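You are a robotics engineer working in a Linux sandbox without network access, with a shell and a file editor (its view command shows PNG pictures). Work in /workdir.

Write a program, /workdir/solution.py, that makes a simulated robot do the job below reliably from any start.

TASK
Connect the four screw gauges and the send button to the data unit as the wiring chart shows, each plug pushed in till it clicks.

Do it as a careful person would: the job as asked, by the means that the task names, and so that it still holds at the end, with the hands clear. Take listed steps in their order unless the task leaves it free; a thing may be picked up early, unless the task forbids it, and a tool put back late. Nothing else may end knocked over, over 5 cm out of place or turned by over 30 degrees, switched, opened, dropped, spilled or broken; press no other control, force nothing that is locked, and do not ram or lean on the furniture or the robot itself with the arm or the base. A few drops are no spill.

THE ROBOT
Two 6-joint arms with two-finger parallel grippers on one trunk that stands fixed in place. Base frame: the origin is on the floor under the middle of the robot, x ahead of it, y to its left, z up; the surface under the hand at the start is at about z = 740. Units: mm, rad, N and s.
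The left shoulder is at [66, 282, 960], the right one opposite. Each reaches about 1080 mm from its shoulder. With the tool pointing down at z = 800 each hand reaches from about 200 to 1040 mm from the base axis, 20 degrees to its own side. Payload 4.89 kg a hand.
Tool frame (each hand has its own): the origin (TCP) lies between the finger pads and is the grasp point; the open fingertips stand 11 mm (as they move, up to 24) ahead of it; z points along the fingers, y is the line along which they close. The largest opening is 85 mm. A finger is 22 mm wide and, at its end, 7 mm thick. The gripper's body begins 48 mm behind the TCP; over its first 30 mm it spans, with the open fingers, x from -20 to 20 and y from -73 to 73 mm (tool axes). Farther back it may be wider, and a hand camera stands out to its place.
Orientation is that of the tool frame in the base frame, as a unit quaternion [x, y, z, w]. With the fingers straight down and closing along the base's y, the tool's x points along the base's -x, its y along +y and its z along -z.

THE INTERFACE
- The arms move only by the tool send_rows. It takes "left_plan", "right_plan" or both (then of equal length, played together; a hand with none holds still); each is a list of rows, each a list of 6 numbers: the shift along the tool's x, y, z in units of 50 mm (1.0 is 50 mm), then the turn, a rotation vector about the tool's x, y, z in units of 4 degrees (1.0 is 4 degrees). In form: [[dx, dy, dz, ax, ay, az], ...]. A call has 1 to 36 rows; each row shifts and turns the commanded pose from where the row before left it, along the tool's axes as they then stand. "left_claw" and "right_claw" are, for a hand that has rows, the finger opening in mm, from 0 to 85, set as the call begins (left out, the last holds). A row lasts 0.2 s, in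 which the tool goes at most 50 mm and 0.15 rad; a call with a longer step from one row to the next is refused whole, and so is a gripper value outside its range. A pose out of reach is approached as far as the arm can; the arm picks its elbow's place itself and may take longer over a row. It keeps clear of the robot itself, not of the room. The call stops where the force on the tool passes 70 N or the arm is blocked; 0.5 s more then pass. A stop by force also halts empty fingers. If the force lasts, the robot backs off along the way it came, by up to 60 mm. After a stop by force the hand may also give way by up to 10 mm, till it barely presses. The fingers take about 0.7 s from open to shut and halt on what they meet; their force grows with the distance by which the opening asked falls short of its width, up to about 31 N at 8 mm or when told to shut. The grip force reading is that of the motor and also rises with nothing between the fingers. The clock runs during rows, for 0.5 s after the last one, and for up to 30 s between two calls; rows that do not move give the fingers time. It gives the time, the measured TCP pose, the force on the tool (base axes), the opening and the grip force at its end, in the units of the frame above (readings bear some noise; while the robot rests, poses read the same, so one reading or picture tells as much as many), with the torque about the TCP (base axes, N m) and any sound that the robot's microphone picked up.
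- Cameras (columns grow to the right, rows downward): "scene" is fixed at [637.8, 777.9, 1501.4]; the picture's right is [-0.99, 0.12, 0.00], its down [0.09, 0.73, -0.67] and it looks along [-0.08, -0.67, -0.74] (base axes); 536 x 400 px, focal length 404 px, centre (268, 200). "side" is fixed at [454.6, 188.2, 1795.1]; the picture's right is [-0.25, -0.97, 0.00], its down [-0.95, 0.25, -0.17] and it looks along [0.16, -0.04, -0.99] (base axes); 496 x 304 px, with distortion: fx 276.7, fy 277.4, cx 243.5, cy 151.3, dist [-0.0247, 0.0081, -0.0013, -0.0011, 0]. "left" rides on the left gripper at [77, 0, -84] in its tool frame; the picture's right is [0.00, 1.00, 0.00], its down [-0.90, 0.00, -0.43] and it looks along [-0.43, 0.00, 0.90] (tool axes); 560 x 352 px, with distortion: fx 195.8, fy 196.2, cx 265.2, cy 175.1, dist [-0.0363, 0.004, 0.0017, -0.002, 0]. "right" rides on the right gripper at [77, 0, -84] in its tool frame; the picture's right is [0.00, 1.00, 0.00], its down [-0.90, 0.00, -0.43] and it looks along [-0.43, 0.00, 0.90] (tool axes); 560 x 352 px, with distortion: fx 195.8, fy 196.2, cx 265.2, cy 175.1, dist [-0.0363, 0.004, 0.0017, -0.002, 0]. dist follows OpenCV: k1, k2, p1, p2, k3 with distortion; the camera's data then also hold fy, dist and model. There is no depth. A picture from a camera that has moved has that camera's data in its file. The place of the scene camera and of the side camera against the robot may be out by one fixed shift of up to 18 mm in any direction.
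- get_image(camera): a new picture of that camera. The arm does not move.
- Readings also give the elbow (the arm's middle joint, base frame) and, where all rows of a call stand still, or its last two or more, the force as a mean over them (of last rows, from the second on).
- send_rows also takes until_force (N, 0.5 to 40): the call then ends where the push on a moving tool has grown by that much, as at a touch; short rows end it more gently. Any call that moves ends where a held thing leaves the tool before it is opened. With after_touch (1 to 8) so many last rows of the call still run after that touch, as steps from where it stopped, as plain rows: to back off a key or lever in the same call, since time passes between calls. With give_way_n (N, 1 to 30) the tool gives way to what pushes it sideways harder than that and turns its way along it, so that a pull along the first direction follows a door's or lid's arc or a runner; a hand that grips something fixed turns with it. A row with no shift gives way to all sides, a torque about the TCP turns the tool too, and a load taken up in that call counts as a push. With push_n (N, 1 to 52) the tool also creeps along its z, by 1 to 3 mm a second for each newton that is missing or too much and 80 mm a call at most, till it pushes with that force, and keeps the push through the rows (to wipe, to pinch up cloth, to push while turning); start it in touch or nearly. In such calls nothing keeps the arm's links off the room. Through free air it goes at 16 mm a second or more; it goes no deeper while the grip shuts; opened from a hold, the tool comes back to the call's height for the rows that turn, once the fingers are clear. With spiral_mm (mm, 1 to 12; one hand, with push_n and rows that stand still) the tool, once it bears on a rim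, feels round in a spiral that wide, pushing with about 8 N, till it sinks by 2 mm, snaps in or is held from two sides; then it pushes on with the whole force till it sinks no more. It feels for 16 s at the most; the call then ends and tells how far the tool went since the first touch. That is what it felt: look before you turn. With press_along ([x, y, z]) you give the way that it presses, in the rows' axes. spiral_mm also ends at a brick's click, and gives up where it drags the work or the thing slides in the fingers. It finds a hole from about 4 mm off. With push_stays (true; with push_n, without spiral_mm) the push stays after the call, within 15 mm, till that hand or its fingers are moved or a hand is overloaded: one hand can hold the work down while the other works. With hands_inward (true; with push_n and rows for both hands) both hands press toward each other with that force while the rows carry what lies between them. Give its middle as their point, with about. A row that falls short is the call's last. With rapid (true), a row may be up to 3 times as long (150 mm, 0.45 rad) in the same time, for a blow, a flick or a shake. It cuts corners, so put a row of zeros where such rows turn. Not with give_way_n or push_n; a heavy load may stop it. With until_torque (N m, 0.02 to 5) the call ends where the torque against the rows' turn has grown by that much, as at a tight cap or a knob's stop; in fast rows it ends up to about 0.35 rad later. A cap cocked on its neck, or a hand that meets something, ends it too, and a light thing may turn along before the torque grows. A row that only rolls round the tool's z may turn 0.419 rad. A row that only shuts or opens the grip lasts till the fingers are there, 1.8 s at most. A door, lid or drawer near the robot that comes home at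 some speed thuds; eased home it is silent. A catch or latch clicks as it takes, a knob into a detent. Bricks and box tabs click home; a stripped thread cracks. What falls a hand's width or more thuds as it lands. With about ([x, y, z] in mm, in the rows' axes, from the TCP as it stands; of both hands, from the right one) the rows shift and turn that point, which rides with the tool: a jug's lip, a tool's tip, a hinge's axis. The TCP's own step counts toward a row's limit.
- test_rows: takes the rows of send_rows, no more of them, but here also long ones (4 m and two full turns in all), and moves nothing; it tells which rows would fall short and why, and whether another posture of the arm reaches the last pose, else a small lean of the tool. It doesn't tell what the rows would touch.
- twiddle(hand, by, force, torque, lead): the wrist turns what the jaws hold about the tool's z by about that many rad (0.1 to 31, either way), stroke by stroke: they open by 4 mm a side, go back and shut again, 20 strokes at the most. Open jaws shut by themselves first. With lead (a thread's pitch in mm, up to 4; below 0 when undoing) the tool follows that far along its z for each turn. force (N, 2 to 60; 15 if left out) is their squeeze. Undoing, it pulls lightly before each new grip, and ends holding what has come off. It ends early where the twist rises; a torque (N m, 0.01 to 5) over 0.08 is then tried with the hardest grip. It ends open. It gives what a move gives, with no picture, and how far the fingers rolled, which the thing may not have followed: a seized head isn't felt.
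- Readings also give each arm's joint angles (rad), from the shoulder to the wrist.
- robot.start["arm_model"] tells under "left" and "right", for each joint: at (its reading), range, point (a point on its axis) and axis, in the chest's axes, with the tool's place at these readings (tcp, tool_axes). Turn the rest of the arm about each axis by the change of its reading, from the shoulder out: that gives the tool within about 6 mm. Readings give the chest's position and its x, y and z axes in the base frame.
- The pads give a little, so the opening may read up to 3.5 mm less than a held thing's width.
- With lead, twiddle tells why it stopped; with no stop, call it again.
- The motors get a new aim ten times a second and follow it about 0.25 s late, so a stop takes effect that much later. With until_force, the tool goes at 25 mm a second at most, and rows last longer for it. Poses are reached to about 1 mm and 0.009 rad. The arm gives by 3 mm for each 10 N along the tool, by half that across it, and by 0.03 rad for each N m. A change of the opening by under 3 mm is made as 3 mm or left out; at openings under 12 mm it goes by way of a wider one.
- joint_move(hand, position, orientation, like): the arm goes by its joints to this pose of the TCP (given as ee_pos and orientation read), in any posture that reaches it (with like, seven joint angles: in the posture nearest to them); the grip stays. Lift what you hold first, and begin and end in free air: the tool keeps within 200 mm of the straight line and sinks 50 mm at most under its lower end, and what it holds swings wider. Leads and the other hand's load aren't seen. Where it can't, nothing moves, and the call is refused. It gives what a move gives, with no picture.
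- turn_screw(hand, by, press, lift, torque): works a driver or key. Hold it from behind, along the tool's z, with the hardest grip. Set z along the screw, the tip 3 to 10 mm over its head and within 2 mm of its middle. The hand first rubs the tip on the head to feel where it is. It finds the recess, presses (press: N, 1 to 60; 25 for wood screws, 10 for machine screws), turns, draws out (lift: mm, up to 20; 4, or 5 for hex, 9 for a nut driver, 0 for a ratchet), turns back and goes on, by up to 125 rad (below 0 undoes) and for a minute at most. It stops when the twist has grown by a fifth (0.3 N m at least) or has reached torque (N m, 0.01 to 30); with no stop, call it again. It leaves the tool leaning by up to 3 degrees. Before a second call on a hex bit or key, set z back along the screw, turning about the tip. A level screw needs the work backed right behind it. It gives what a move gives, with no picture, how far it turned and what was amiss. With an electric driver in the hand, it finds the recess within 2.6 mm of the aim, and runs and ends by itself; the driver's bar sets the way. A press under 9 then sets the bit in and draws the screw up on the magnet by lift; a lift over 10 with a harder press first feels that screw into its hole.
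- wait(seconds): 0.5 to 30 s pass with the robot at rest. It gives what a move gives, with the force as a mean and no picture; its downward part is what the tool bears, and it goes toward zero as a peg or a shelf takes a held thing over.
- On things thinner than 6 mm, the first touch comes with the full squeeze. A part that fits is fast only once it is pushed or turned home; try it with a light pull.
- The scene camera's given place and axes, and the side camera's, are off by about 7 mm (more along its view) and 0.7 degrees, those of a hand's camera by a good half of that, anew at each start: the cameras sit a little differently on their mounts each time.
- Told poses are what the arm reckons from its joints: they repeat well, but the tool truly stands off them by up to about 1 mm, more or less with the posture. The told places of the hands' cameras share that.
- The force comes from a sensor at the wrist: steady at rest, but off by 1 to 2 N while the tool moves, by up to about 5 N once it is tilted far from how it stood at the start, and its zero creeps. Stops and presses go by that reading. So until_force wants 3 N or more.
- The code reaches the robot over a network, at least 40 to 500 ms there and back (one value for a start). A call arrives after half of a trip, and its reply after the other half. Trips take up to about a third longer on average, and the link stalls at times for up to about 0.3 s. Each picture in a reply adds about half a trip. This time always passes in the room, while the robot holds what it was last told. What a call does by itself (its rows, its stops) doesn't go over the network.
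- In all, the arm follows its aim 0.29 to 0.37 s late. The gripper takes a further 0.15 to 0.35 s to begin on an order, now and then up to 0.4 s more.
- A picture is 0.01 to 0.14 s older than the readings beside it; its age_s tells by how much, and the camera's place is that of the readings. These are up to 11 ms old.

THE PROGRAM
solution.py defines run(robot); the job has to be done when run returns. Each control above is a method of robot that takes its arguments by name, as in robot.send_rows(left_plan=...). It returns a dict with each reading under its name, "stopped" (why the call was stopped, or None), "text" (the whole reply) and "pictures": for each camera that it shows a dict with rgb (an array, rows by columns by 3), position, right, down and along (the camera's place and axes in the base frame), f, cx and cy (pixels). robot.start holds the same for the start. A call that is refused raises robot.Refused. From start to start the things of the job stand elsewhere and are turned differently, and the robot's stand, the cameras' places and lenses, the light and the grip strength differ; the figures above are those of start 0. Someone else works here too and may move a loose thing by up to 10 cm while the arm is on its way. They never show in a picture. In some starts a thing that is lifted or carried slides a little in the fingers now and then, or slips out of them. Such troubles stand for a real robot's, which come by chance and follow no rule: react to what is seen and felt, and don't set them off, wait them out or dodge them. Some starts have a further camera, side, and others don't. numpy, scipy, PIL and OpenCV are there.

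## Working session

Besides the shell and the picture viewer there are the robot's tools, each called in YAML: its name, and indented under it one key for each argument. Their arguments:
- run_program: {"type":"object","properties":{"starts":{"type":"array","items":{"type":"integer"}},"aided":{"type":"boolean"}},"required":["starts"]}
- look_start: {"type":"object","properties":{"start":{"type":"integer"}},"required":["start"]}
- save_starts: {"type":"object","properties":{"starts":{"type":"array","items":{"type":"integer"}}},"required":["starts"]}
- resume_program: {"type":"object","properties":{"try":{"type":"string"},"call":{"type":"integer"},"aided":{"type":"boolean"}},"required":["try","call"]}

Start 0 reads:
t: 0.0
left_ee_pos: [524.2, 305.6, 1120.8]
left_orientation: [0.0, 1.0, 0.0, 0.0]
left_wrist_force: [0.0, 0.0, 0.0]
left_torque: [0.0, 0.0, 0.0]
left_gripper_width: 85.2
left_gripper_force: 0.1
left_joint angles: [-0.042, -0.077, 0.0, 1.702, 1.625, 1.571, -0.044]
left_elbow: [28.0, 411.9, 1384.1]
right_ee_pos: [547.1, -120.7, 1075.0]
right_orientation: [0.0, 1.0, 0.0, 0.0]
right_wrist_force: [0.0, 0.0, 0.0]
right_torque: [0.0, 0.0, 0.0]
right_gripper_width: 85.2
right_gripper_force: 0.0
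right_joint angles: [0.314, 0.162, 0.0, 1.569, 1.731, 1.571, 0.314]
right_elbow: [123.0, -392.1, 1379.1]
chest position: [-0.0, -0.1, 960.0]
chest axes: [[1.0, -0.0002, 0.0], [0.0002, 1.0, 0.0], [0.0, 0.0, 1.0]]
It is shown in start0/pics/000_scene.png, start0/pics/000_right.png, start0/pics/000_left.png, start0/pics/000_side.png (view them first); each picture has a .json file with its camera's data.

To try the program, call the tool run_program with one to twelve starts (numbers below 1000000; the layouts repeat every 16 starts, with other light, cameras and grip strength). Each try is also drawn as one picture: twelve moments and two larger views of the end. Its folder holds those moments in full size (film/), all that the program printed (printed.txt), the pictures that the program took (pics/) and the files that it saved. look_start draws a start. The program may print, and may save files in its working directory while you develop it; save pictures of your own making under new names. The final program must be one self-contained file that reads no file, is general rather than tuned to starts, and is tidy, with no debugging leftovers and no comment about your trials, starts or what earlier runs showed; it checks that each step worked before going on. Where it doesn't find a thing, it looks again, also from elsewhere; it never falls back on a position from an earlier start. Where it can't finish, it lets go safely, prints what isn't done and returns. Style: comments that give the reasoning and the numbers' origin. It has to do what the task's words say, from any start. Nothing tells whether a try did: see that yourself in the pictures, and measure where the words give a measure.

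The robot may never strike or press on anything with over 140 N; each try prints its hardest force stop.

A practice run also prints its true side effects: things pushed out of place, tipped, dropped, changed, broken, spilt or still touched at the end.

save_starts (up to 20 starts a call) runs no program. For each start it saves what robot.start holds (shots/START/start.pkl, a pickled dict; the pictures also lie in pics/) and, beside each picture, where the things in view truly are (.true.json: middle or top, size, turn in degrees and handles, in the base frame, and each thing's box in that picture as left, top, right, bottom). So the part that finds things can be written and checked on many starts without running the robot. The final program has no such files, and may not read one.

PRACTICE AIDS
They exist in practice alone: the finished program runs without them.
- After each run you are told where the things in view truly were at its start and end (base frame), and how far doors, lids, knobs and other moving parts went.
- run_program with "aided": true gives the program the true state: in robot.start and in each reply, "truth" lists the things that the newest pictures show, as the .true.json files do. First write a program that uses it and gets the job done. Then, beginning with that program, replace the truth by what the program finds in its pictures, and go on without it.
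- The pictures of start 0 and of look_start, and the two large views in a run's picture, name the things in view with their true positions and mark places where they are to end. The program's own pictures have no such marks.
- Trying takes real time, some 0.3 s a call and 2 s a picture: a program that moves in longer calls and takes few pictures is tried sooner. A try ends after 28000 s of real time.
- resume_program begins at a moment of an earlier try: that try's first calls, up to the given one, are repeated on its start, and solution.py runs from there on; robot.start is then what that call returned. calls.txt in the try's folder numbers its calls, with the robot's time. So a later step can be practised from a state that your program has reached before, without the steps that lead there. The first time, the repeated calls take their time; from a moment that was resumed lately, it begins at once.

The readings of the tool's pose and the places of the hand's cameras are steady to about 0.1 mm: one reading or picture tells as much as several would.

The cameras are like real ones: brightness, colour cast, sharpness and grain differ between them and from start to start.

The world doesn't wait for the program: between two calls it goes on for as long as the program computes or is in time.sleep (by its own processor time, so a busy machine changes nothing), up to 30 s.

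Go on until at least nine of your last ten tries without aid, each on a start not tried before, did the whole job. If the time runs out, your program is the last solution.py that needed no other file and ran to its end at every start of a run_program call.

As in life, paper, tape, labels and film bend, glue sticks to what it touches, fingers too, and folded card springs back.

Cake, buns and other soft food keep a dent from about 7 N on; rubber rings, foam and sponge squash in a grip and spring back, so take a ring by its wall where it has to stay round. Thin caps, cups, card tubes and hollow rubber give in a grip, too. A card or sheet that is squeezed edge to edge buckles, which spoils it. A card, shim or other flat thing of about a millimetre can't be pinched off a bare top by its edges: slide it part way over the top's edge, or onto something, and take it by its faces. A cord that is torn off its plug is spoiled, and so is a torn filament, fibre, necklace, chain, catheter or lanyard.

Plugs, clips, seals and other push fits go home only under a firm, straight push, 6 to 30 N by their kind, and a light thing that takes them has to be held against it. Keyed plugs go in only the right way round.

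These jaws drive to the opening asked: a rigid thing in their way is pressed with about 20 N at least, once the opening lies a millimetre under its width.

```bash
cd /workdir; ls -laR . | head -50; cat start0/pics/*.json; nproc; free -g; python3 -c "import cv2,scipy,numpy;print(cv2.__version__,scipy.__version__,numpy.__version__)"
```

```text
.:
total 16
drwxr-xr-x  4 agent agent 4096 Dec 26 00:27 .
drwxr-xr-x 22 root  root  4096 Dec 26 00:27 ..
drwxr-xr-x  2 agent agent 4096 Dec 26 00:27 pics
drwxr-xr-x  3 agent agent 4096 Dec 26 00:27 start0

./pics:
total 8
drwxr-xr-x 2 agent agent 4096 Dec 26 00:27 .
drwxr-xr-x 4 agent agent 4096 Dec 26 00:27 ..

./start0:
total 12
drwxr-xr-x 3 agent agent 4096 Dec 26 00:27 .
drwxr-xr-x 4 agent agent 4096 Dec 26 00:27 ..
drwxr-xr-x 2 agent agent 4096 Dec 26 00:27 pics

./start0/pics:
total 1112
drwxr-xr-x 2 agent agent   4096 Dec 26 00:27 .
drwxr-xr-x 3 agent agent   4096 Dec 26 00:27 ..
-rw-r--r-- 1 agent agent    272 Jan  1  1970 000_left.json
-rw-r--r-- 1 agent agent 301621 Jan  1  1970 000_left.png
-rw-r--r-- 1 agent agent    273 Jan  1  1970 000_right.json
-rw-r--r-- 1 agent agent 254428 Jan  1  1970 000_right.png
-rw-r--r-- 1 agent agent    194 Jan  1  1970 000_scene.json
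-rw-r--r-- 1 agent agent 302369 Jan  1  1970 000_scene.png
-rw-r--r-- 1 agent agent    277 Jan  1  1970 000_side.json
-rw-r--r-- 1 agent agent 247927 Jan  1  1970 000_side.png
{"position": [447.2, 304.9, 1205.8], "right": [-0.0009, 1.0, -0.0019], "down": [0.9028, 0.0017, 0.4301], "along": [0.4301, -0.0014, -0.9028], "f": 195.8, "cx": 265.2, "cy": 175.1, "fy": 196.2, "dist": [-0.0363, 0.004, 0.0017, -0.002, 0], "model": "radial", "age_s": 0.047}{"position": [469.7, -121.1, 1159.4], "right": [-0.0003, 1.0, -0.0011], "down": [0.9026, 0.0008, 0.4307], "along": [0.4307, -0.0009, -0.9026], "f": 195.8, "cx": 265.2, "cy": 175.1, "fy": 196.2, "dist": [-0.0363, 0.004, 0.0017, -0.002, 0], "model": "radial", "age_s": 0.015}{"position": [637.8, 777.9, 1501.4], "right": [-0.9924, 0.1229, 0.0], "down": [0.0908, 0.7334, -0.6737], "along": [-0.0828, -0.6686, -0.739], "f": 403.9, "cx": 268.0, "cy": 200.0, "age_s": 0.09}{"position": [454.6, 188.2, 1795.1], "right": [-0.2528, -0.9675, 0.0], "down": [-0.9535, 0.2491, -0.1698], "along": [0.1643, -0.0429, -0.9855], "f": 276.7, "cx": 243.5, "cy": 151.3, "fy": 277.4, "dist": [-0.0247, 0.0081, -0.0013, -0.0011, 0], "model": "radial", "age_s": 0.097}2
               total        used        free      shared  buff/cache   available
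Mem:               3           0           3           0           0           3
Swap:              0           0           0
4.12.0 1.16.1 2.3.5
```

View /workdir/start0/pics/000_scene.png

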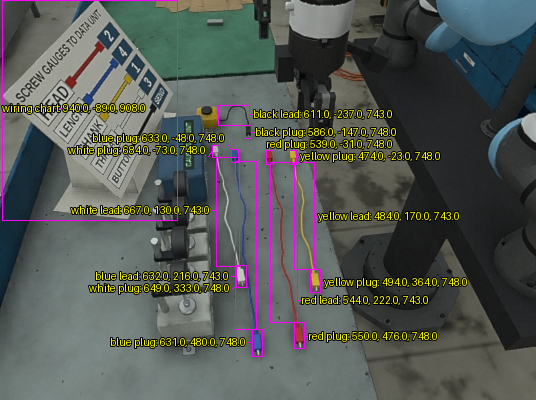

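View /workdir/start0/pics/000_right.png

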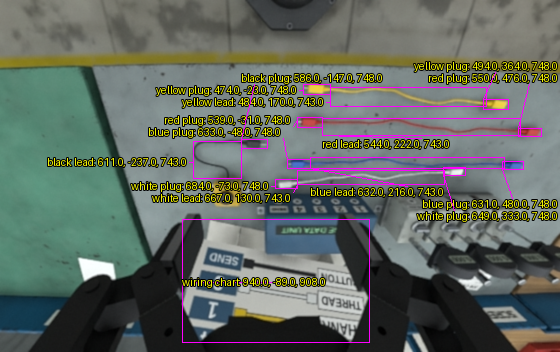

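View /workdir/start0/pics/000_left.png

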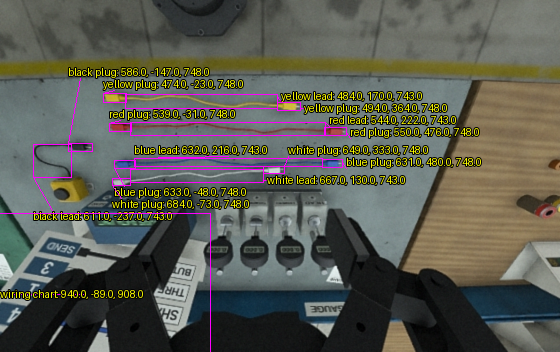

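View /workdir/start0/pics/000_side.png

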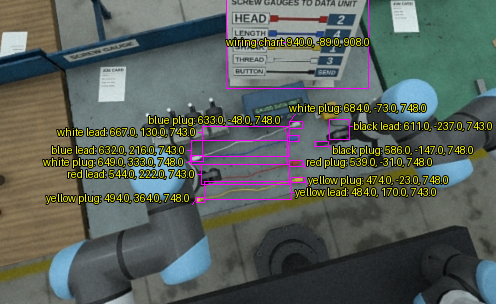

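save_starts:
  starts: [0,1,2,3,4,5,6,7,8,9,10,11,12,13,14,15]

```text
shots/0: start.pkl, pics/000_scene.true.json, pics/000_right.true.json, pics/000_left.true.json, pics/000_side.true.json
shots/1: start.pkl, pics/000_scene.true.json, pics/000_right.true.json, pics/000_left.true.json, pics/000_side.true.json
shots/2: start.pkl, pics/000_scene.true.json, pics/000_right.true.json, pics/000_left.true.json, pics/000_side.true.json
shots/3: start.pkl, pics/000_scene.true.json, pics/000_right.true.json, pics/000_left.true.json, pics/000_side.true.json
shots/4: start.pkl, pics/000_scene.true.json, pics/000_right.true.json, pics/000_left.true.json, pics/000_side.true.json
shots/5: start.pkl, pics/000_scene.true.json, pics/000_right.true.json, pics/000_left.true.json, pics/000_side.true.json
shots/6: start.pkl, pics/000_scene.true.json, pics/000_right.true.json, pics/000_left.true.json, pics/000_side.true.json
shots/7: start.pkl, pics/000_scene.true.json, pics/000_right.true.json, pics/000_left.true.json, pics/000_side.true.json
shots/8: start.pkl, pics/000_scene.true.json, pics/000_right.true.json, pics/000_left.true.json, pics/000_side.true.json
shots/9: start.pkl, pics/000_scene.true.json, pics/000_right.true.json, pics/000_left.true.json, pics/000_side.true.json
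shots/10: start.pkl, pics/000_scene.true.json, pics/000_right.true.json, pics/000_left.true.json, pics/000_side.true.json
shots/11: start.pkl, pics/000_scene.true.json, pics/000_right.true.json, pics/000_left.true.json, pics/000_side.true.json
shots/12: start.pkl, pics/000_scene.true.json, pics/000_right.true.json, pics/000_left.true.json, pics/000_side.true.json
shots/13: start.pkl, pics/000_scene.true.json, pics/000_right.true.json, pics/000_left.true.json, pics/000_side.true.json
shots/14: start.pkl, pics/000_scene.true.json, pics/000_right.true.json, pics/000_left.true.json, pics/000_side.true.json
shots/15: start.pkl, pics/000_scene.true.json, pics/000_right.true.json, pics/000_left.true.json, pics/000_side.true.json
```

```bash
cd /workdir; ls shots/0 shots/0/pics; cat shots/0/pics/000_scene.true.json; echo; python3 -c "
import pickle
s=pickle.load(open('shots/0/start.pkl','rb'))
for k,v in s.items():
    if k=='pictures':
        for c,p in v.items(): print(c,{a:(b if a!='rgb' else b.shape) for a,b in p.items()})
    else: print(k,repr(v))
"
```

```text
shots/0:
pics
start.pkl

shots/0/pics:
000_left.json
000_left.png
000_left.true.json
000_right.json
000_right.png
000_right.true.json
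000_scene.json
000_scene.png
000_scene.true.json
000_side.json
000_side.png
000_side.true.json
{"time_s": 0.0, "things": [{"name": "red lead", "centre": [544.0, 222.0, 743.0], "corners": [[550.0, 452.0, 748.0], [550.0, 452.0, 748.0], [539.0, -8.0, 748.0], [539.0, -8.0, 748.0]], "top_z": 748.0, "box": [270, 162, 297, 322]}, {"name": "red plug", "centre": [550.0, 476.0, 748.0], "size": [16.0, 16.0, 52.0], "yaw": -92.0, "tilt": 90, "foot_top_z": [740.0, 756.0], "box": [294, 322, 304, 348]}, {"name": "red plug", "centre": [539.0, -31.0, 748.0], "size": [16.0, 16.0, 52.0], "yaw": -81.0, "tilt": 90, "foot_top_z": [740.0, 756.0], "box": [266, 150, 273, 164]}, {"name": "blue lead", "centre": [632.0, 216.0, 743.0], "corners": [[632.0, -24.0, 748.0], [631.0, 456.0, 748.0], [631.0, 456.0, 748.0], [632.0, -24.0, 748.0]], "top_z": 748.0, "box": [235, 161, 256, 329]}, {"name": "blue plug", "centre": [631.0, 480.0, 748.0], "size": [16.0, 16.0, 52.0], "yaw": -71.0, "tilt": 90, "foot_top_z": [740.0, 756.0], "box": [252, 329, 262, 356]}, {"name": "blue plug", "centre": [633.0, -48.0, 748.0], "size": [16.0, 16.0, 52.0], "yaw": -81.0, "tilt": 90, "foot_top_z": [740.0, 756.0], "box": [231, 149, 238, 162]}, {"name": "yellow lead", "centre": [484.0, 170.0, 743.0], "corners": [[493.0, 340.0, 748.0], [493.0, 340.0, 748.0], [475.0, 0.0, 748.0], [475.0, 0.0, 748.0]], "top_z": 748.0, "box": [294, 162, 314, 269]}, {"name": "yellow plug", "centre": [494.0, 364.0, 748.0], "size": [16.0, 16.0, 52.0], "yaw": -111.0, "tilt": 90, "foot_top_z": [740.0, 756.0], "box": [310, 269, 320, 292]}, {"name": "yellow plug", "centre": [474.0, -23.0, 748.0], "size": [16.0, 16.0, 52.0], "yaw": -40.0, "tilt": 90, "foot_top_z": [740.0, 756.0], "box": [289, 150, 296, 164]}, {"name": "white lead", "centre": [667.0, 130.0, 743.0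], "corners": [[682.0, -50.0, 748.0], [651.0, 309.0, 748.0], [651.0, 309.0, 748.0], [682.0, -50.0, 748.0]], "top_z": 748.0, "box": [216, 157, 239, 266]}, {"name": "white plug", "centre": [649.0, 333.0, 748.0], "size": [16.0, 16.0, 52.0], "yaw": -74.0, "tilt": 90, "foot_top_z": [740.0, 756.0], "box": [236, 265, 246, 287]}, {"name": "white plug", "centre": [684.0, -73.0, 748.0], "size": [16.0, 16.0, 52.0], "yaw": -78.0, "tilt": 90, "foot_top_z": [740.0, 756.0], "box": [212, 145, 219, 157]}, {"name": "black lead", "centre": [611.0, -237.0, 743.0], "corners": [[669.0, -210.0, 748.0], [584.0, -173.0, 748.0], [585.0, -264.0, 742.0], [618.0, -282.0, 742.0]], "top_z": 748.0, "box": [218, 105, 249, 125]}, {"name": "black plug", "centre": [586.0, -147.0, 748.0], "size": [16.0, 16.0, 56.0], "yaw": 62.0, "tilt": 90, "foot_top_z": [740.0, 756.0], "box": [245, 125, 251, 138]}, {"name": "wiring chart", "centre": [940.0, -89.0, 908.0], "size": [420.0, 193.0, 335.0], "yaw": -105.0, "tilt": 0, "foot_top_z": [740.0, 1075.0], "box": [2, 0, 177, 220]}]}
stopped None
text 't: 0.0\nleft_ee_pos: [524.2, 305.6, 1120.8]\nleft_orientation: [0.0, 1.0, 0.0, 0.0]\nleft_wrist_force: [0.0, 0.0, 0.0]\nleft_torque: [0.0, 0.0, 0.0]\nleft_gripper_width: 85.2\nleft_gripper_force: 0.1\nleft_joint angles: [-0.042, -0.077, 0.0, 1.702, 1.625, 1.571, -0.044]\nleft_elbow: [28.0, 411.9, 1384.1]\nright_ee_pos: [547.1, -120.7, 1075.0]\nright_orientation: [0.0, 1.0, 0.0, 0.0]\nright_wrist_force: [0.0, 0.0, 0.0]\nright_torque: [0.0, 0.0, 0.0]\nright_gripper_width: 85.2\nright_gripper_force: 0.0\nright_joint angles: [0.314, 0.162, 0.0, 1.569, 1.731, 1.571, 0.314]\nright_elbow: [123.0, -392.1, 1379.1]\nchest position: [-0.0, -0.1, 960.0]\nchest axes: [[1.0, -0.0002, 0.0], [0.0002, 1.0, 0.0], [0.0, 0.0, 1.0]]'
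t 0.0
left_ee_pos [524.2, 305.6, 1120.8]
left_orientation [0.0, 1.0, 0.0, 0.0]
left_wrist_force [0.0, 0.0, 0.0]
left_torque [0.0, 0.0, 0.0]
left_gripper_width 85.2
left_gripper_force 0.1
left_joint angles [-0.042, -0.077, 0.0, 1.702, 1.625, 1.571, -0.044]
left_elbow [28.0, 411.9, 1384.1]
right_ee_pos [547.1, -120.7, 1075.0]
right_orientation [0.0, 1.0, 0.0, 0.0]
right_wrist_force [0.0, 0.0, 0.0]
right_torque [0.0, 0.0, 0.0]
right_gripper_width 85.2
right_gripper_force 0.0
right_joint angles [0.314, 0.162, 0.0, 1.569, 1.731, 1.571, 0.314]
right_elbow [123.0, -392.1, 1379.1]
chest position [-0.0, -0.1, 960.0]
chest axes [[1.0, -0.0002, 0.0], [0.0002, 1.0, 0.0], [0.0, 0.0, 1.0]]
scene {'position': array([ 637.8,  777.9, 1501.4]), 'right': array([-0.9924,  0.1229,  0.    ]), 'down': array([ 0.0908,  0.7334, -0.6737]), 'along': array([-0.0828, -0.6686, -0.739 ]), 'f': 403.9, 'cx': 268.0, 'cy': 200.0, 'age_s': 0.09, 'rgb': (400, 536, 3)}
right {'position': array([ 469.7, -121.1, 1159.4]), 'right': array([-3.0e-04,  1.0e+00, -1.1e-03]), 'down': array([9.026e-01, 8.000e-04, 4.307e-01]), 'along': array([ 4.307e-01, -9.000e-04, -9.026e-01]), 'f': 195.8, 'cx': 265.2, 'cy': 175.1, 'fy': 196.2, 'dist': array([-0.0363,  0.004 ,  0.0017, -0.002 ,  0.    ]), 'model': 'radial', 'age_s': 0.015, 'rgb': (352, 560, 3)}
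left {'position': array([ 447.2,  304.9, 1205.8]), 'right': array([-9.0e-04,  1.0e+00, -1.9e-03]), 'down': array([0.9028, 0.0017, 0.4301]), 'along': array([ 0.4301, -0.0014, -0.9028]), 'f': 195.8, 'cx': 265.2, 'cy': 175.1, 'fy': 196.2, 'dist': array([-0.0363,  0.004 ,  0.0017, -0.002 ,  0.    ]), 'model': 'radial', 'age_s': 0.047, 'rgb': (352, 560, 3)}
side {'position': array([ 454.6,  188.2, 1795.1]), 'right': array([-0.2528, -0.9675,  0.    ]), 'down': array([-0.9535,  0.2491, -0.1698]), 'along': array([ 0.1643, -0.0429, -0.9855]), 'f': 276.7, 'cx': 243.5, 'cy': 151.3, 'fy': 277.4, 'dist': array([-0.0247,  0.0081, -0.0013, -0.0011,  0.    ]), 'model': 'radial', 'age_s': 0.097, 'rgb': (304, 496, 3)}
arm_model {'left': {'at': [-0.04241, -0.07645, 0.0, 1.701, 1.6249, 1.57062, -0.04276], 'range': [[-2.96706, 2.96706], [-1.65806, 1.95477], [0.0, 0.0], [0.03491, 2.86234], [-1.15192, 4.76475], [-2.96706, 2.96706], [-3.05433, 3.05433]], 'point': [[60.0, 420.0, 0.0], [65.9, 282.1, 0.0], [65.9, 282.1, 0.0], [27.8, 411.6, 423.8], [418.9, 428.3, 402.7], [424.3, 301.4, 402.7], [524.3, 305.6, 302.8]], 'axis': [[0.0, 0.0, -1.0], [-0.0425, 0.9991, 0.0], [0.0, 0.0, 0.0], [-0.0425, 0.9991, 0.0], [0.0425, -0.9991, 0.0], [0.9991, 0.0425, 0.0005], [-0.0005, 0.0001, 1.0]], 'slides': [False, False, False, False, False, False, False], 'tcp': [524.3, 305.6, 160.7], 'tool_axes': [[-1.0, 0.0003, -0.0005], [0.0003, 1.0, -0.0001], [0.0005, -0.0001, -1.0]]}, 'right': {'at': [0.31433, 0.16232, 0.0, 1.56853, 1.73172, 1.57045, 0.31486], 'range': [[-2.96706, 2.96706], [-1.65806, 1.95477], [0.0, 0.0], [0.03491, 2.86234], [-1.15192, 4.76475], [-2.96706, 2.96706], [-3.05433, 3.05433]], 'point': [[60.0, -420.0, 0.0], [17.3, -288.8, 0.0], [17.3, -288.8, 0.0], [123.2, -392.1, 419.4], [491.2, -272.4, 356.9],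 [451.9, -151.6, 356.9], [547.1, -120.7, 257.0]], 'axis': [[0.0, 0.0, 1.0], [-0.3092, 0.951, 0.0], [0.0, 0.0, 0.0], [-0.3092, 0.951, 0.0], [0.3092, -0.951, 0.0], [-0.951, -0.3092, -0.0009], [0.0007, 0.0007, -1.0]], 'slides': [False, False, False, False, False, False, False], 'tcp': [547.2, -120.6, 115.0], 'tool_axes': [[-1.0, 0.0005, -0.0007], [0.0005, 1.0, 0.0007], [0.0007, 0.0007, -1.0]]}}
```

```bash
cd /workdir; mkdir -p v; cat > mont.py <<'E'
import sys,cv2,numpy as np
def mont(ims,cols):
    h=max(i.shape[0] for i in ims);w=max(i.shape[1] for i in ims)
    rows=(len(ims)+cols-1)//cols
    M=np.zeros((h*rows,w*cols,3),np.uint8)
    for k,i in enumerate(ims):
        M[k//cols*h:k//cols*h+i.shape[0],k%cols*w:k%cols*w+i.shape[1]]=i
    return M
if __name__=='__main__':
    out=sys.argv[1];cols=int(sys.argv[2]);sc=float(sys.argv[3])
    ims=[]
    for f in sys.argv[4:]:
        i=cv2.imread(f); i=cv2.resize(i,None,fx=sc,fy=sc,interpolation=cv2.INTER_CUBIC if sc>=1 else cv2.INTER_AREA)
        cv2.putText(i,f[-26:],(3,12),0,0.4,(0,255,255),1)
        ims.append(i)
    cv2.imwrite(out,mont(ims,cols))
E
python3 mont.py v/a.png 2 1.8 shots/0/pics/000_{scene,side,left,right}.png
python3 mont.py v/b.png 4 0.9 shots/{0..15}/pics/000_scene.png
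```

```text
(no output)
```

View /workdir/v/a.png

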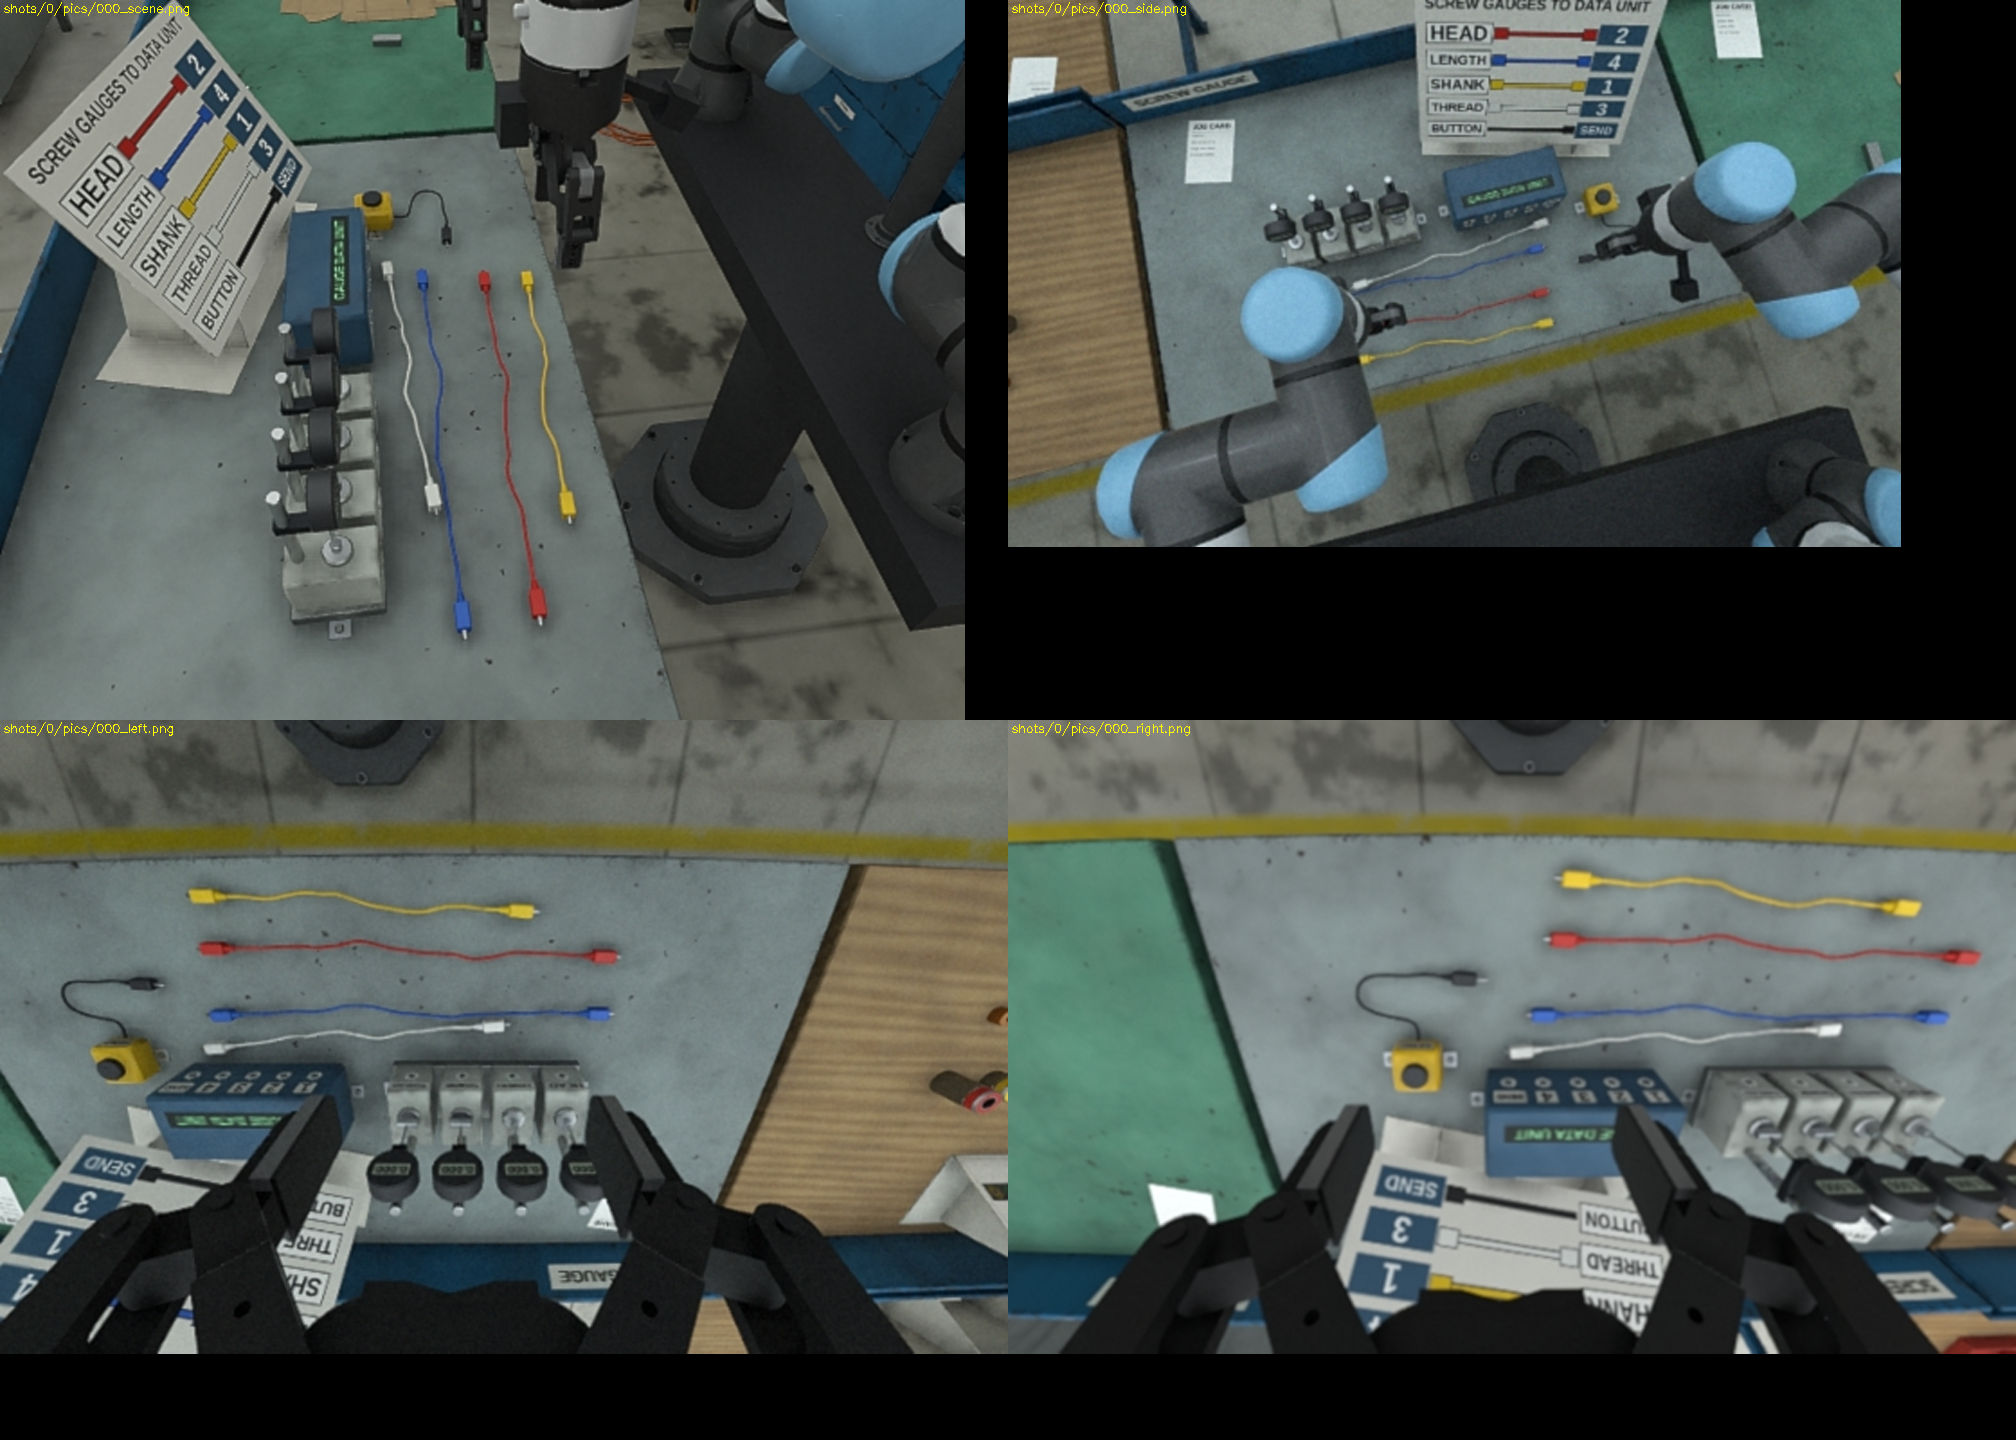

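View /workdir/v/b.png

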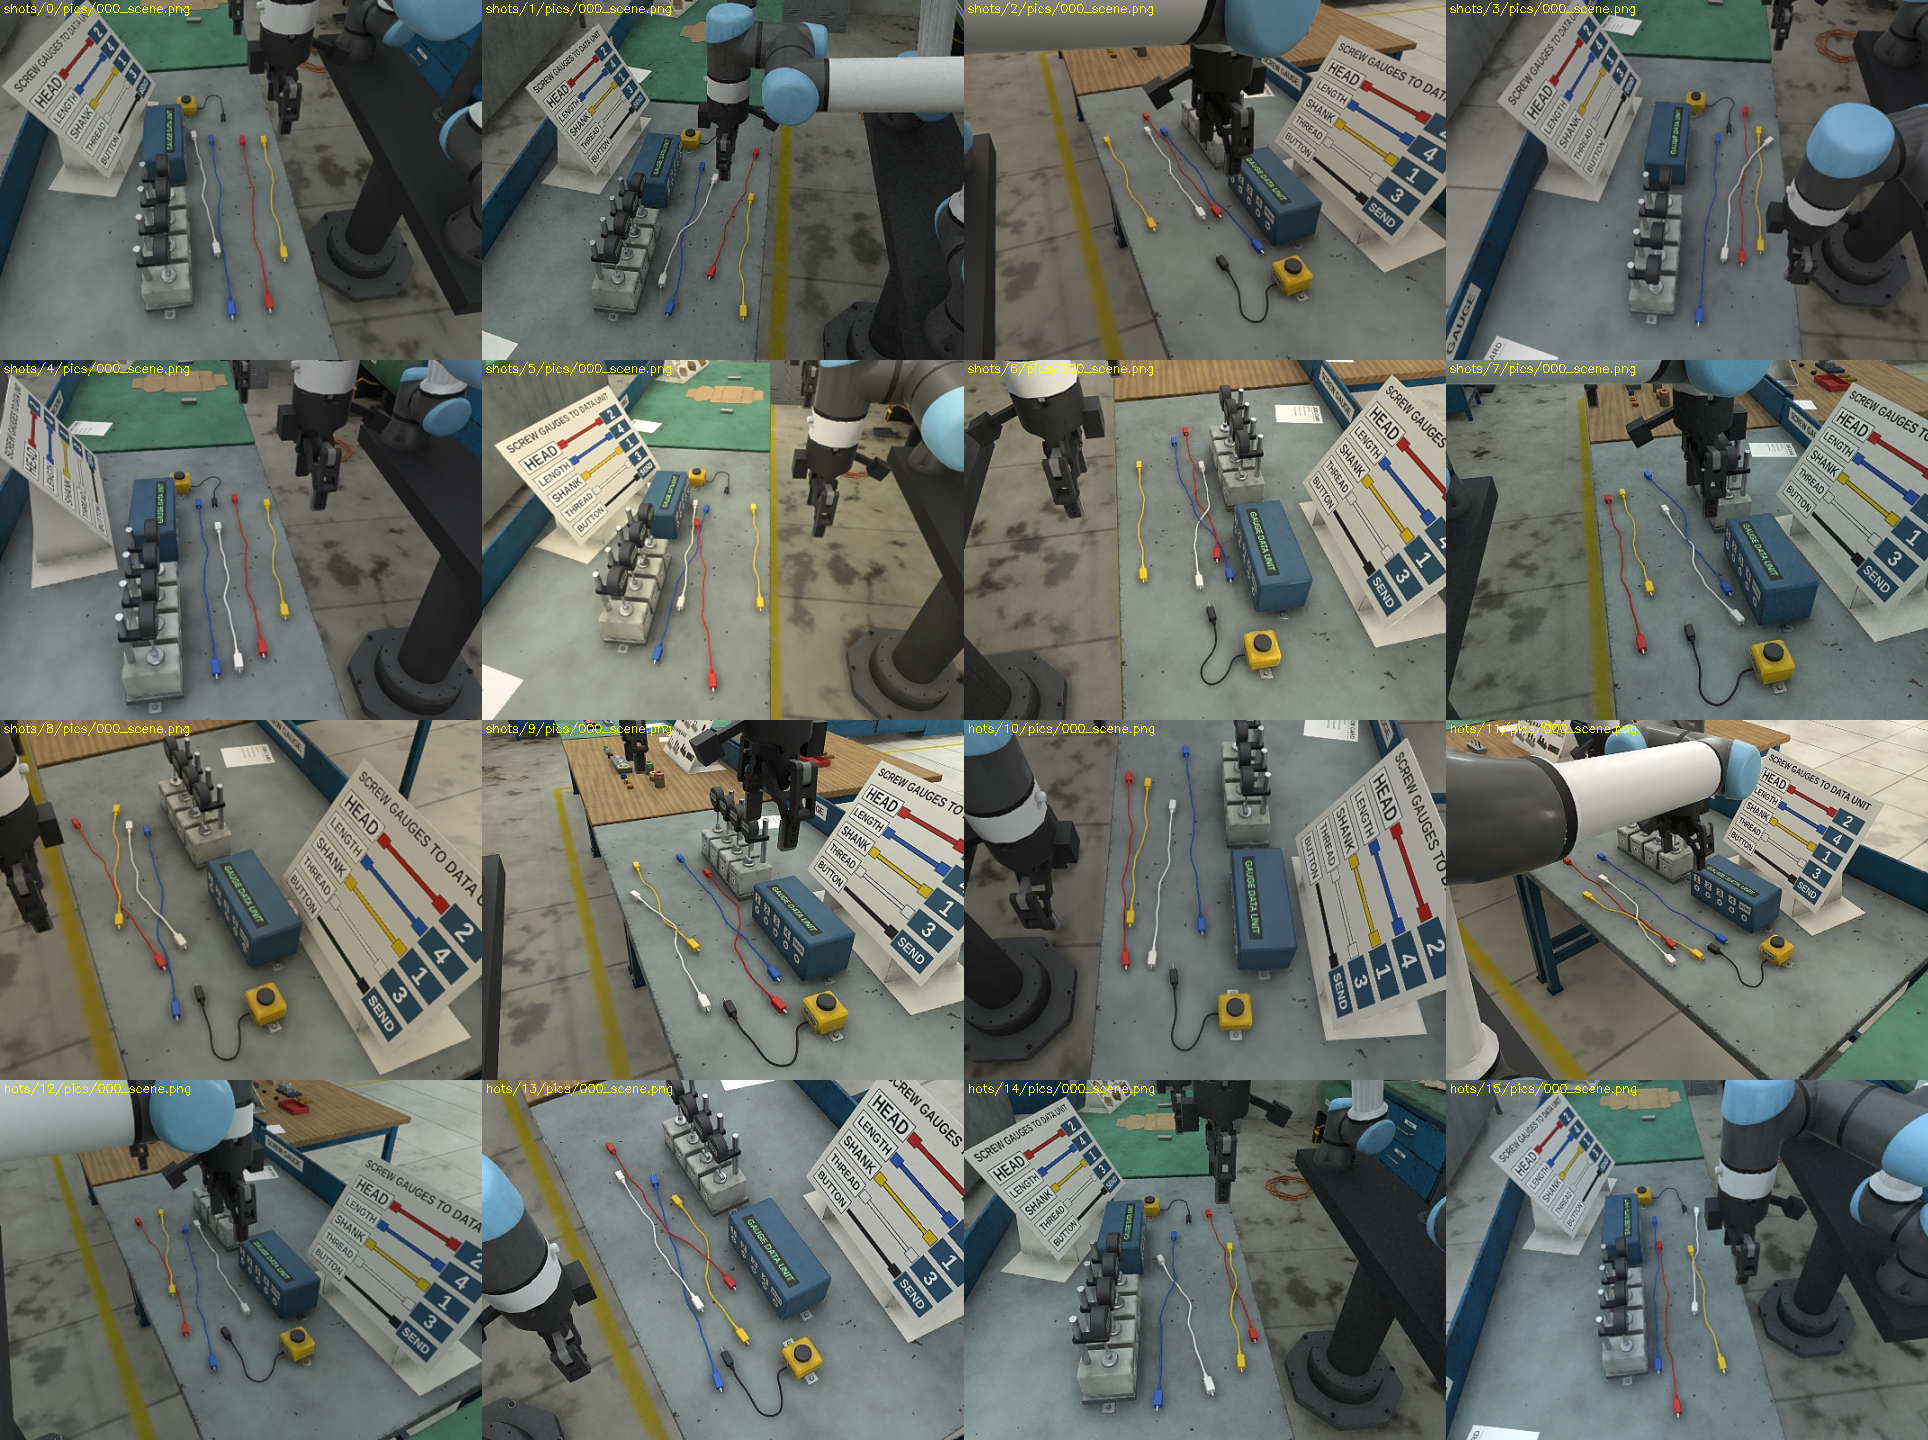

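```bash
cd /workdir; python3 mont.py v/b.png 4 0.9 shots/{0..15}/pics/000_left.png;  python3 mont.py v/c.png 4 0.9 shots/{0..15}/pics/000_right.png
python3 - <<'E'
import pickle,json,numpy as np
np.set_printoptions(precision=3,suppress=True,linewidth=200)
for i in range(16):
    s=pickle.load(open(f'shots/{i}/start.pkl','rb'))
    print(i,list(s['pictures']),s['left_ee_pos'],s['right_ee_pos'],s['left_orientation'],s['chest position'],s['chest axes'][0])
    p=s['pictures']['left']; print('   L',p['rgb'].shape,p['f'],p['cx'],p['cy'],p.get('dist'),p['position']-np.array(s['left_ee_pos']),p['along'])
    p=s['pictures']['right']; print('   R',p['rgb'].shape,p['f'],p['cx'],p['cy'],p.get('dist'),p['position']-np.array(s['right_ee_pos']),p['along'])
    th={}
    for c in s['pictures']:
        for t in json.load(open(f'shots/{i}/pics/000_{c}.true.json'))['things']:
            if 'plug' in t['name'] or 'chart' in t['name']: th[(t['name'],tuple(t['centre']))]=t
    print('   ',' '.join(f"{k[0][:3]}{tuple(int(x) for x in k[1])}" for k in sorted(th)))
E
```

```text
0 ['scene', 'right', 'left', 'side'] [524.2, 305.6, 1120.8] [547.1, -120.7, 1075.0] [0.0, 1.0, 0.0, 0.0] [-0.0, -0.1, 960.0] [1.0, -0.0002, 0.0]
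   L (352, 560, 3) 195.8 265.2 175.1 [-0.036  0.004  0.002 -0.002  0.   ] [-77.   -0.7  85. ] [ 0.43  -0.001 -0.903]
   R (352, 560, 3) 195.8 265.2 175.1 [-0.036  0.004  0.002 -0.002  0.   ] [-77.4  -0.4  84.4] [ 0.431 -0.001 -0.903]
    bla(586, -147, 748) blu(631, 480, 748) blu(633, -48, 748) red(539, -31, 748) red(550, 476, 748) whi(649, 333, 748) whi(684, -73, 748) wir(940, -89, 908) yel(474, -23, 748) yel(494, 364, 748)
1 ['scene', 'right', 'left', 'side'] [567.7, 292.0, 1114.2] [587.5, -184.0, 1054.2] [0.001, 1.0, 0.0, 0.0] [0.1, -0.2, 960.2] [1.0, -0.0002, 0.0]
   L (352, 560, 3) 195.8 265.2 175.1 [-0.036  0.004  0.002 -0.002  0.   ] [-77.7   0.7  85.4] [ 0.431  0.    -0.902]
   R (352, 560, 3) 195.8 265.2 175.1 [-0.036  0.004  0.002 -0.002  0.   ] [-77.2   1.1  84.2] [ 0.431  0.001 -0.902]
    bla(615, -186, 748) blu(686, 390, 748) blu(693, -136, 748) red(532, -230, 748) red(605, 272, 748) whi(645, -84, 748) whi(720, 312, 748) yel(518, 378, 748) yel(530, -9, 748)
2 ['scene', 'right', 'left', 'side'] [564.1, 465.4, 1082.5] [541.6, -146.6, 1076.2] [0.0, 1.0, 0.0, 0.0] [-0.1, -0.0, 960.1] [1.0, -0.0002, 0.0]
   L (352, 560, 3) 195.8 265.2 175.1 [-0.036  0.004  0.002 -0.002  0.   ] [-76.4  -0.6  84.8] [ 0.432  0.    -0.902]
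   R (352, 560, 3) 195.8 265.2 175.1 [-0.036  0.004  0.002 -0.002  0.   ] [-77.4  -0.5  84. ] [ 0.435  0.    -0.9  ]
    bla(593, -71, 748) blu(640, 468, 748) blu(681, -57, 748) red(615, 584, 748) red(644, 77, 748) whi(594, 491, 748) whi(606, 84, 748) yel(467, 476, 748) yel(490, 90, 748)
3 ['scene', 'right', 'left', 'side'] [565.9, 465.7, 1020.9] [551.8, -98.0, 1054.0] [0.0, 1.0, 0.0, 0.0] [0.0, -0.1, 959.9] [1.0, -0.0002, 0.0]
   L (352, 560, 3) 195.8 265.2 175.1 [-0.036  0.004  0.002 -0.002  0.   ] [-75.9   0.   85.1] [ 0.43  -0.    -0.903]
   R (352, 560, 3) 195.8 265.2 175.1 [-0.036  0.004  0.002 -0.002  0.   ] [-76.5  -0.9  84.3] [ 0.431  0.001 -0.903]
    bla(640, -61, 748) blu(674, -17, 748) blu(705, 509, 748) red(587, -142, 748) red(608, 365, 748) whi(520, -17, 748) whi(650, 359, 748) yel(548, -56, 748) yel(561, 331, 748)
4 ['scene', 'right', 'left', 'side'] [591.6, 246.9, 1097.0] [621.2, -301.0, 1029.2] [0.003, 1.0, -0.001, 0.0] [0.0, -0.2, 959.9] [1.0, -0.0002, 0.0]
   L (352, 560, 3) 195.8 265.2 175.1 [-0.036  0.004  0.002 -0.002  0.   ] [-76.    0.8  85.1] [ 0.429 -0.003 -0.903]
   R (352, 560, 3) 195.8 265.2 175.1 [-0.036  0.004  0.002 -0.002  0.   ] [-76.1  -0.6  84.2] [ 0.431  0.001 -0.902]
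    bla(706, -215, 748) blu(749, 312, 748) blu(751, -215, 748) red(647, -228, 748) red(655, 279, 748) whi(705, 305, 748) whi(706, -102, 748) yel(560, -191, 748) yel(593, 195, 748)
5 ['scene', 'right', 'left', 'side'] [579.7, 251.1, 1057.2] [569.1, -210.4, 1096.5] [0.0, 1.0, 0.0, 0.0] [-0.0, -0.0, 960.1] [1.0, -0.0002, 0.0]
   L (352, 560, 3) 195.8 265.2 175.1 [-0.036  0.004  0.002 -0.002  0.   ] [-76.4   0.9  85.2] [ 0.431  0.    -0.902]
   R (352, 560, 3) 195.8 265.2 175.1 [-0.036  0.004  0.002 -0.002  0.   ] [-75.9   0.3  84.8] [ 0.431  0.001 -0.902]
    bla(786, -255, 748) blu(843, -143, 748) blu(879, 381, 748) red(751, 429, 748) red(860, -66, 748) whi(854, 241, 748) whi(883, -166, 748) yel(657, 222, 748) yel(688, -164, 748)
6 ['scene', 'right', 'left', 'side'] [588.6, 253.2, 1100.5] [535.9, -164.9, 1127.0] [0.0, 1.0, 0.0, 0.0] [0.0, -0.0, 959.9] [1.0, 0.0, 0.0]
   L (352, 560, 3) 195.8 265.2 175.1 [-0.036  0.004  0.002 -0.002  0.   ] [-76.8   0.9  84.9] [ 0.429 -0.    -0.903]
   R (352, 560, 3) 195.8 265.2 175.1 [-0.036  0.004  0.002 -0.002  0.   ] [-76.5   0.4  84.5] [ 0.429 -0.    -0.903]
    bla(720, -159, 748) blu(709, 454, 748) blu(777, -64, 748) red(750, 501, 748) red(760, -3, 748) whi(707, -73, 748) whi(774, 322, 748) yel(586, -34, 748) yel(598, 354, 748)
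7 ['scene', 'right', 'left', 'side'] [461.7, 389.3, 1051.8] [593.9, -63.7, 1052.1] [0.001, 1.0, 0.0, 0.0] [-0.1, 0.1, 959.9] [1.0, -0.0002, 0.0]
   L (352, 560, 3) 195.8 265.2 175.1 [-0.036  0.004  0.002 -0.002  0.   ] [-76.3   0.7  85.1] [ 0.43   0.    -0.903]
   R (352, 560, 3) 195.8 265.2 175.1 [-0.036  0.004  0.002 -0.002  0.   ] [-76.1   0.   84.6] [ 0.429  0.    -0.903]
    bla(580, -57, 748) blu(593, 551, 748) blu(681, 40, 748) red(466, 444, 748) red(488, -63, 748) whi(610, 357, 748) whi(678, -41, 748) wir(987, 65, 908) yel(507, 463, 748) yel(524, 76, 748)
8 ['scene', 'right', 'left', 'side'] [571.8, 379.5, 1077.7] [553.6, -89.1, 1110.4] [0.0, 1.0, 0.0, 0.0] [-0.0, 0.1, 960.0] [1.0, 0.0, 0.0]
   L (352, 560, 3) 195.8 265.2 175.1 [-0.036  0.004  0.002 -0.002  0.   ] [-77.7  -0.6  85.1] [ 0.43  -0.001 -0.903]
   R (352, 560, 3) 195.8 265.2 175.1 [-0.036  0.004  0.002 -0.002  0.   ] [-77.8  -0.2  84.5] [ 0.43  -0.001 -0.903]
    bla(749, -82, 748) blu(697, -96, 748) blu(795, 419, 748) red(636, 521, 748) red(703, 18, 748) whi(757, 51, 748) whi(757, 451, 748) yel(654, 156, 748) yel(744, 533, 748)
9 ['scene', 'right', 'left', 'side'] [499.5, 254.0, 1094.0] [572.8, -184.3, 1127.0] [0.0, 1.0, 0.0, 0.0] [0.1, 0.0, 960.1] [1.0, -0.0002, 0.0]
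   L (352, 560, 3) 195.8 265.2 175.1 [-0.036  0.004  0.002 -0.002  0.   ] [-76.   -0.5  85.2] [ 0.432 -0.001 -0.902]
   R (352, 560, 3) 195.8 265.2 175.1 [-0.036  0.004  0.002 -0.002  0.   ] [-76.8  -0.6  84.5] [ 0.432 -0.001 -0.902]
    bla(552, -131, 748) blu(639, 446, 748) blu(669, -80, 748) red(639, -155, 748) red(683, 337, 748) whi(473, 296, 748) whi(513, -100, 748) yel(508, 443, 748) yel(546, 60, 748)
10 ['scene', 'right', 'left', 'side'] [516.3, 219.1, 1031.9] [503.7, -245.6, 1107.9] [-0.001, 1.0, 0.0, 0.001] [-0.0, 0.1, 960.0] [1.0, -0.0002, 0.0]
   L (352, 560, 3) 195.8 265.2 175.1 [-0.036  0.004  0.002 -0.002  0.   ] [-77.7  -0.5  84.8] [ 0.43  -0.002 -0.903]
   R (352, 560, 3) 195.8 265.2 175.1 [-0.036  0.004  0.002 -0.002  0.   ] [-77.6   0.3  84.7] [ 0.429 -0.001 -0.903]
    bla(635, -230, 748) blu(669, 409, 748) blu(693, -118, 748) red(520, 319, 748) red(536, -188, 748) whi(591, -189, 748) whi(633, 216, 748) yel(542, -93, 748) yel(570, 294, 748)
11 ['scene', 'right', 'left', 'side'] [658.7, 261.7, 1043.9] [536.3, -163.1, 1067.4] [-0.001, 1.0, 0.0, 0.0] [0.1, 0.1, 960.0] [1.0, -0.0002, 0.0]
   L (352, 560, 3) 195.8 265.2 175.1 [-0.036  0.004  0.002 -0.002  0.   ] [-76.5   0.7  85.2] [ 0.43   0.002 -0.903]
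   R (352, 560, 3) 195.8 265.2 175.1 [-0.036  0.004  0.002 -0.002  0.   ] [-76.2   0.7  84.4] [ 0.429 -0.001 -0.903]
    bla(650, -146, 748) blu(688, 395, 748) blu(690, -132, 748) red(583, -62, 748) red(593, 445, 748) whi(545, -105, 748) whi(621, 289, 748) yel(541, 246, 748) yel(606, -135, 748)
12 ['scene', 'right', 'left', 'side'] [576.5, 219.0, 1021.1] [598.3, -293.4, 1120.6] [0.0, 1.0, 0.0, 0.001] [-0.1, -0.1, 959.9] [1.0, -0.0002, 0.0]
   L (352, 560, 3) 195.8 265.2 175.1 [-0.036  0.004  0.002 -0.002  0.   ] [-78.1  -0.1  85.1] [ 0.431  0.001 -0.902]
   R (352, 560, 3) 195.8 265.2 175.1 [-0.036  0.004  0.002 -0.002  0.   ] [-77.5   0.4  84.7] [ 0.429  0.002 -0.903]
    bla(625, -200, 748) blu(565, -263, 748) blu(689, 250, 748) red(544, -147, 748) red(568, 358, 748) whi(701, -150, 748) whi(733, 256, 748) yel(560, -5, 748) yel(650, 373, 748)
13 ['scene', 'right', 'left', 'side'] [655.9, 322.9, 1099.9] [512.1, -229.4, 1108.9] [0.0, 1.0, 0.0, 0.0] [-0.0, 0.1, 959.9] [1.0, -0.0002, 0.0]
   L (352, 560, 3) 195.8 265.2 175.1 [-0.036  0.004  0.002 -0.002  0.   ] [-76.   -0.7  85.2] [ 0.431  0.    -0.902]
   R (352, 560, 3) 195.8 265.2 175.1 [-0.036  0.004  0.002 -0.002  0.   ] [-77.2  -0.6  84.3] [ 0.433  0.    -0.901]
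    bla(723, -238, 748) blu(687, -268, 748) blu(781, 252, 748) red(727, 409, 748) red(810, -89, 748) whi(712, 306, 748) whi(726, -101, 748) yel(773, -210, 748) yel(804, 166, 748)
14 ['scene', 'right', 'left', 'side'] [599.5, 333.4, 1121.6] [646.1, -174.9, 1038.8] [-0.001, 1.0, 0.0, 0.0] [-0.1, 0.1, 959.9] [1.0, -0.0002, 0.0]
   L (352, 560, 3) 195.8 265.2 175.1 [-0.036  0.004  0.002 -0.002  0.   ] [-77.7   0.5  85. ] [ 0.43   0.    -0.903]
   R (352, 560, 3) 195.8 265.2 175.1 [-0.036  0.004  0.002 -0.002  0.   ] [-77.2   0.8  84.6] [ 0.43  -0.    -0.903]
    bla(628, -145, 748) blu(677, -55, 748) blu(719, 468, 748) red(512, 331, 748) red(562, -173, 748) whi(621, 447, 748) whi(715, 55, 748) wir(986, -108, 908) yel(518, 15, 748) yel(550, 401, 748)
15 ['scene', 'right', 'left', 'side'] [579.8, 547.7, 1100.6] [472.8, -35.4, 1102.4] [0.0, 1.0, 0.0, 0.0] [-0.0, 0.1, 960.0] [1.0, -0.0002, 0.0]
   L (352, 560, 3) 195.8 265.2 175.1 [-0.036  0.004  0.002 -0.002  0.   ] [-77.4  -0.7  84.7] [ 0.431  0.001 -0.902]
   R (352, 560, 3) 195.8 265.2 175.1 [-0.036  0.004  0.002 -0.002  0.   ] [-77.7  -0.2  84.6] [ 0.432 -0.002 -0.902]
    bla(606, -30, 748) blu(714, 18, 748) blu(735, 545, 748) red(700, 649, 748) red(706, 142, 748) whi(565, -10, 748) whi(627, 393, 748) yel(584, 562, 748) yel(609, 176, 748)
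```

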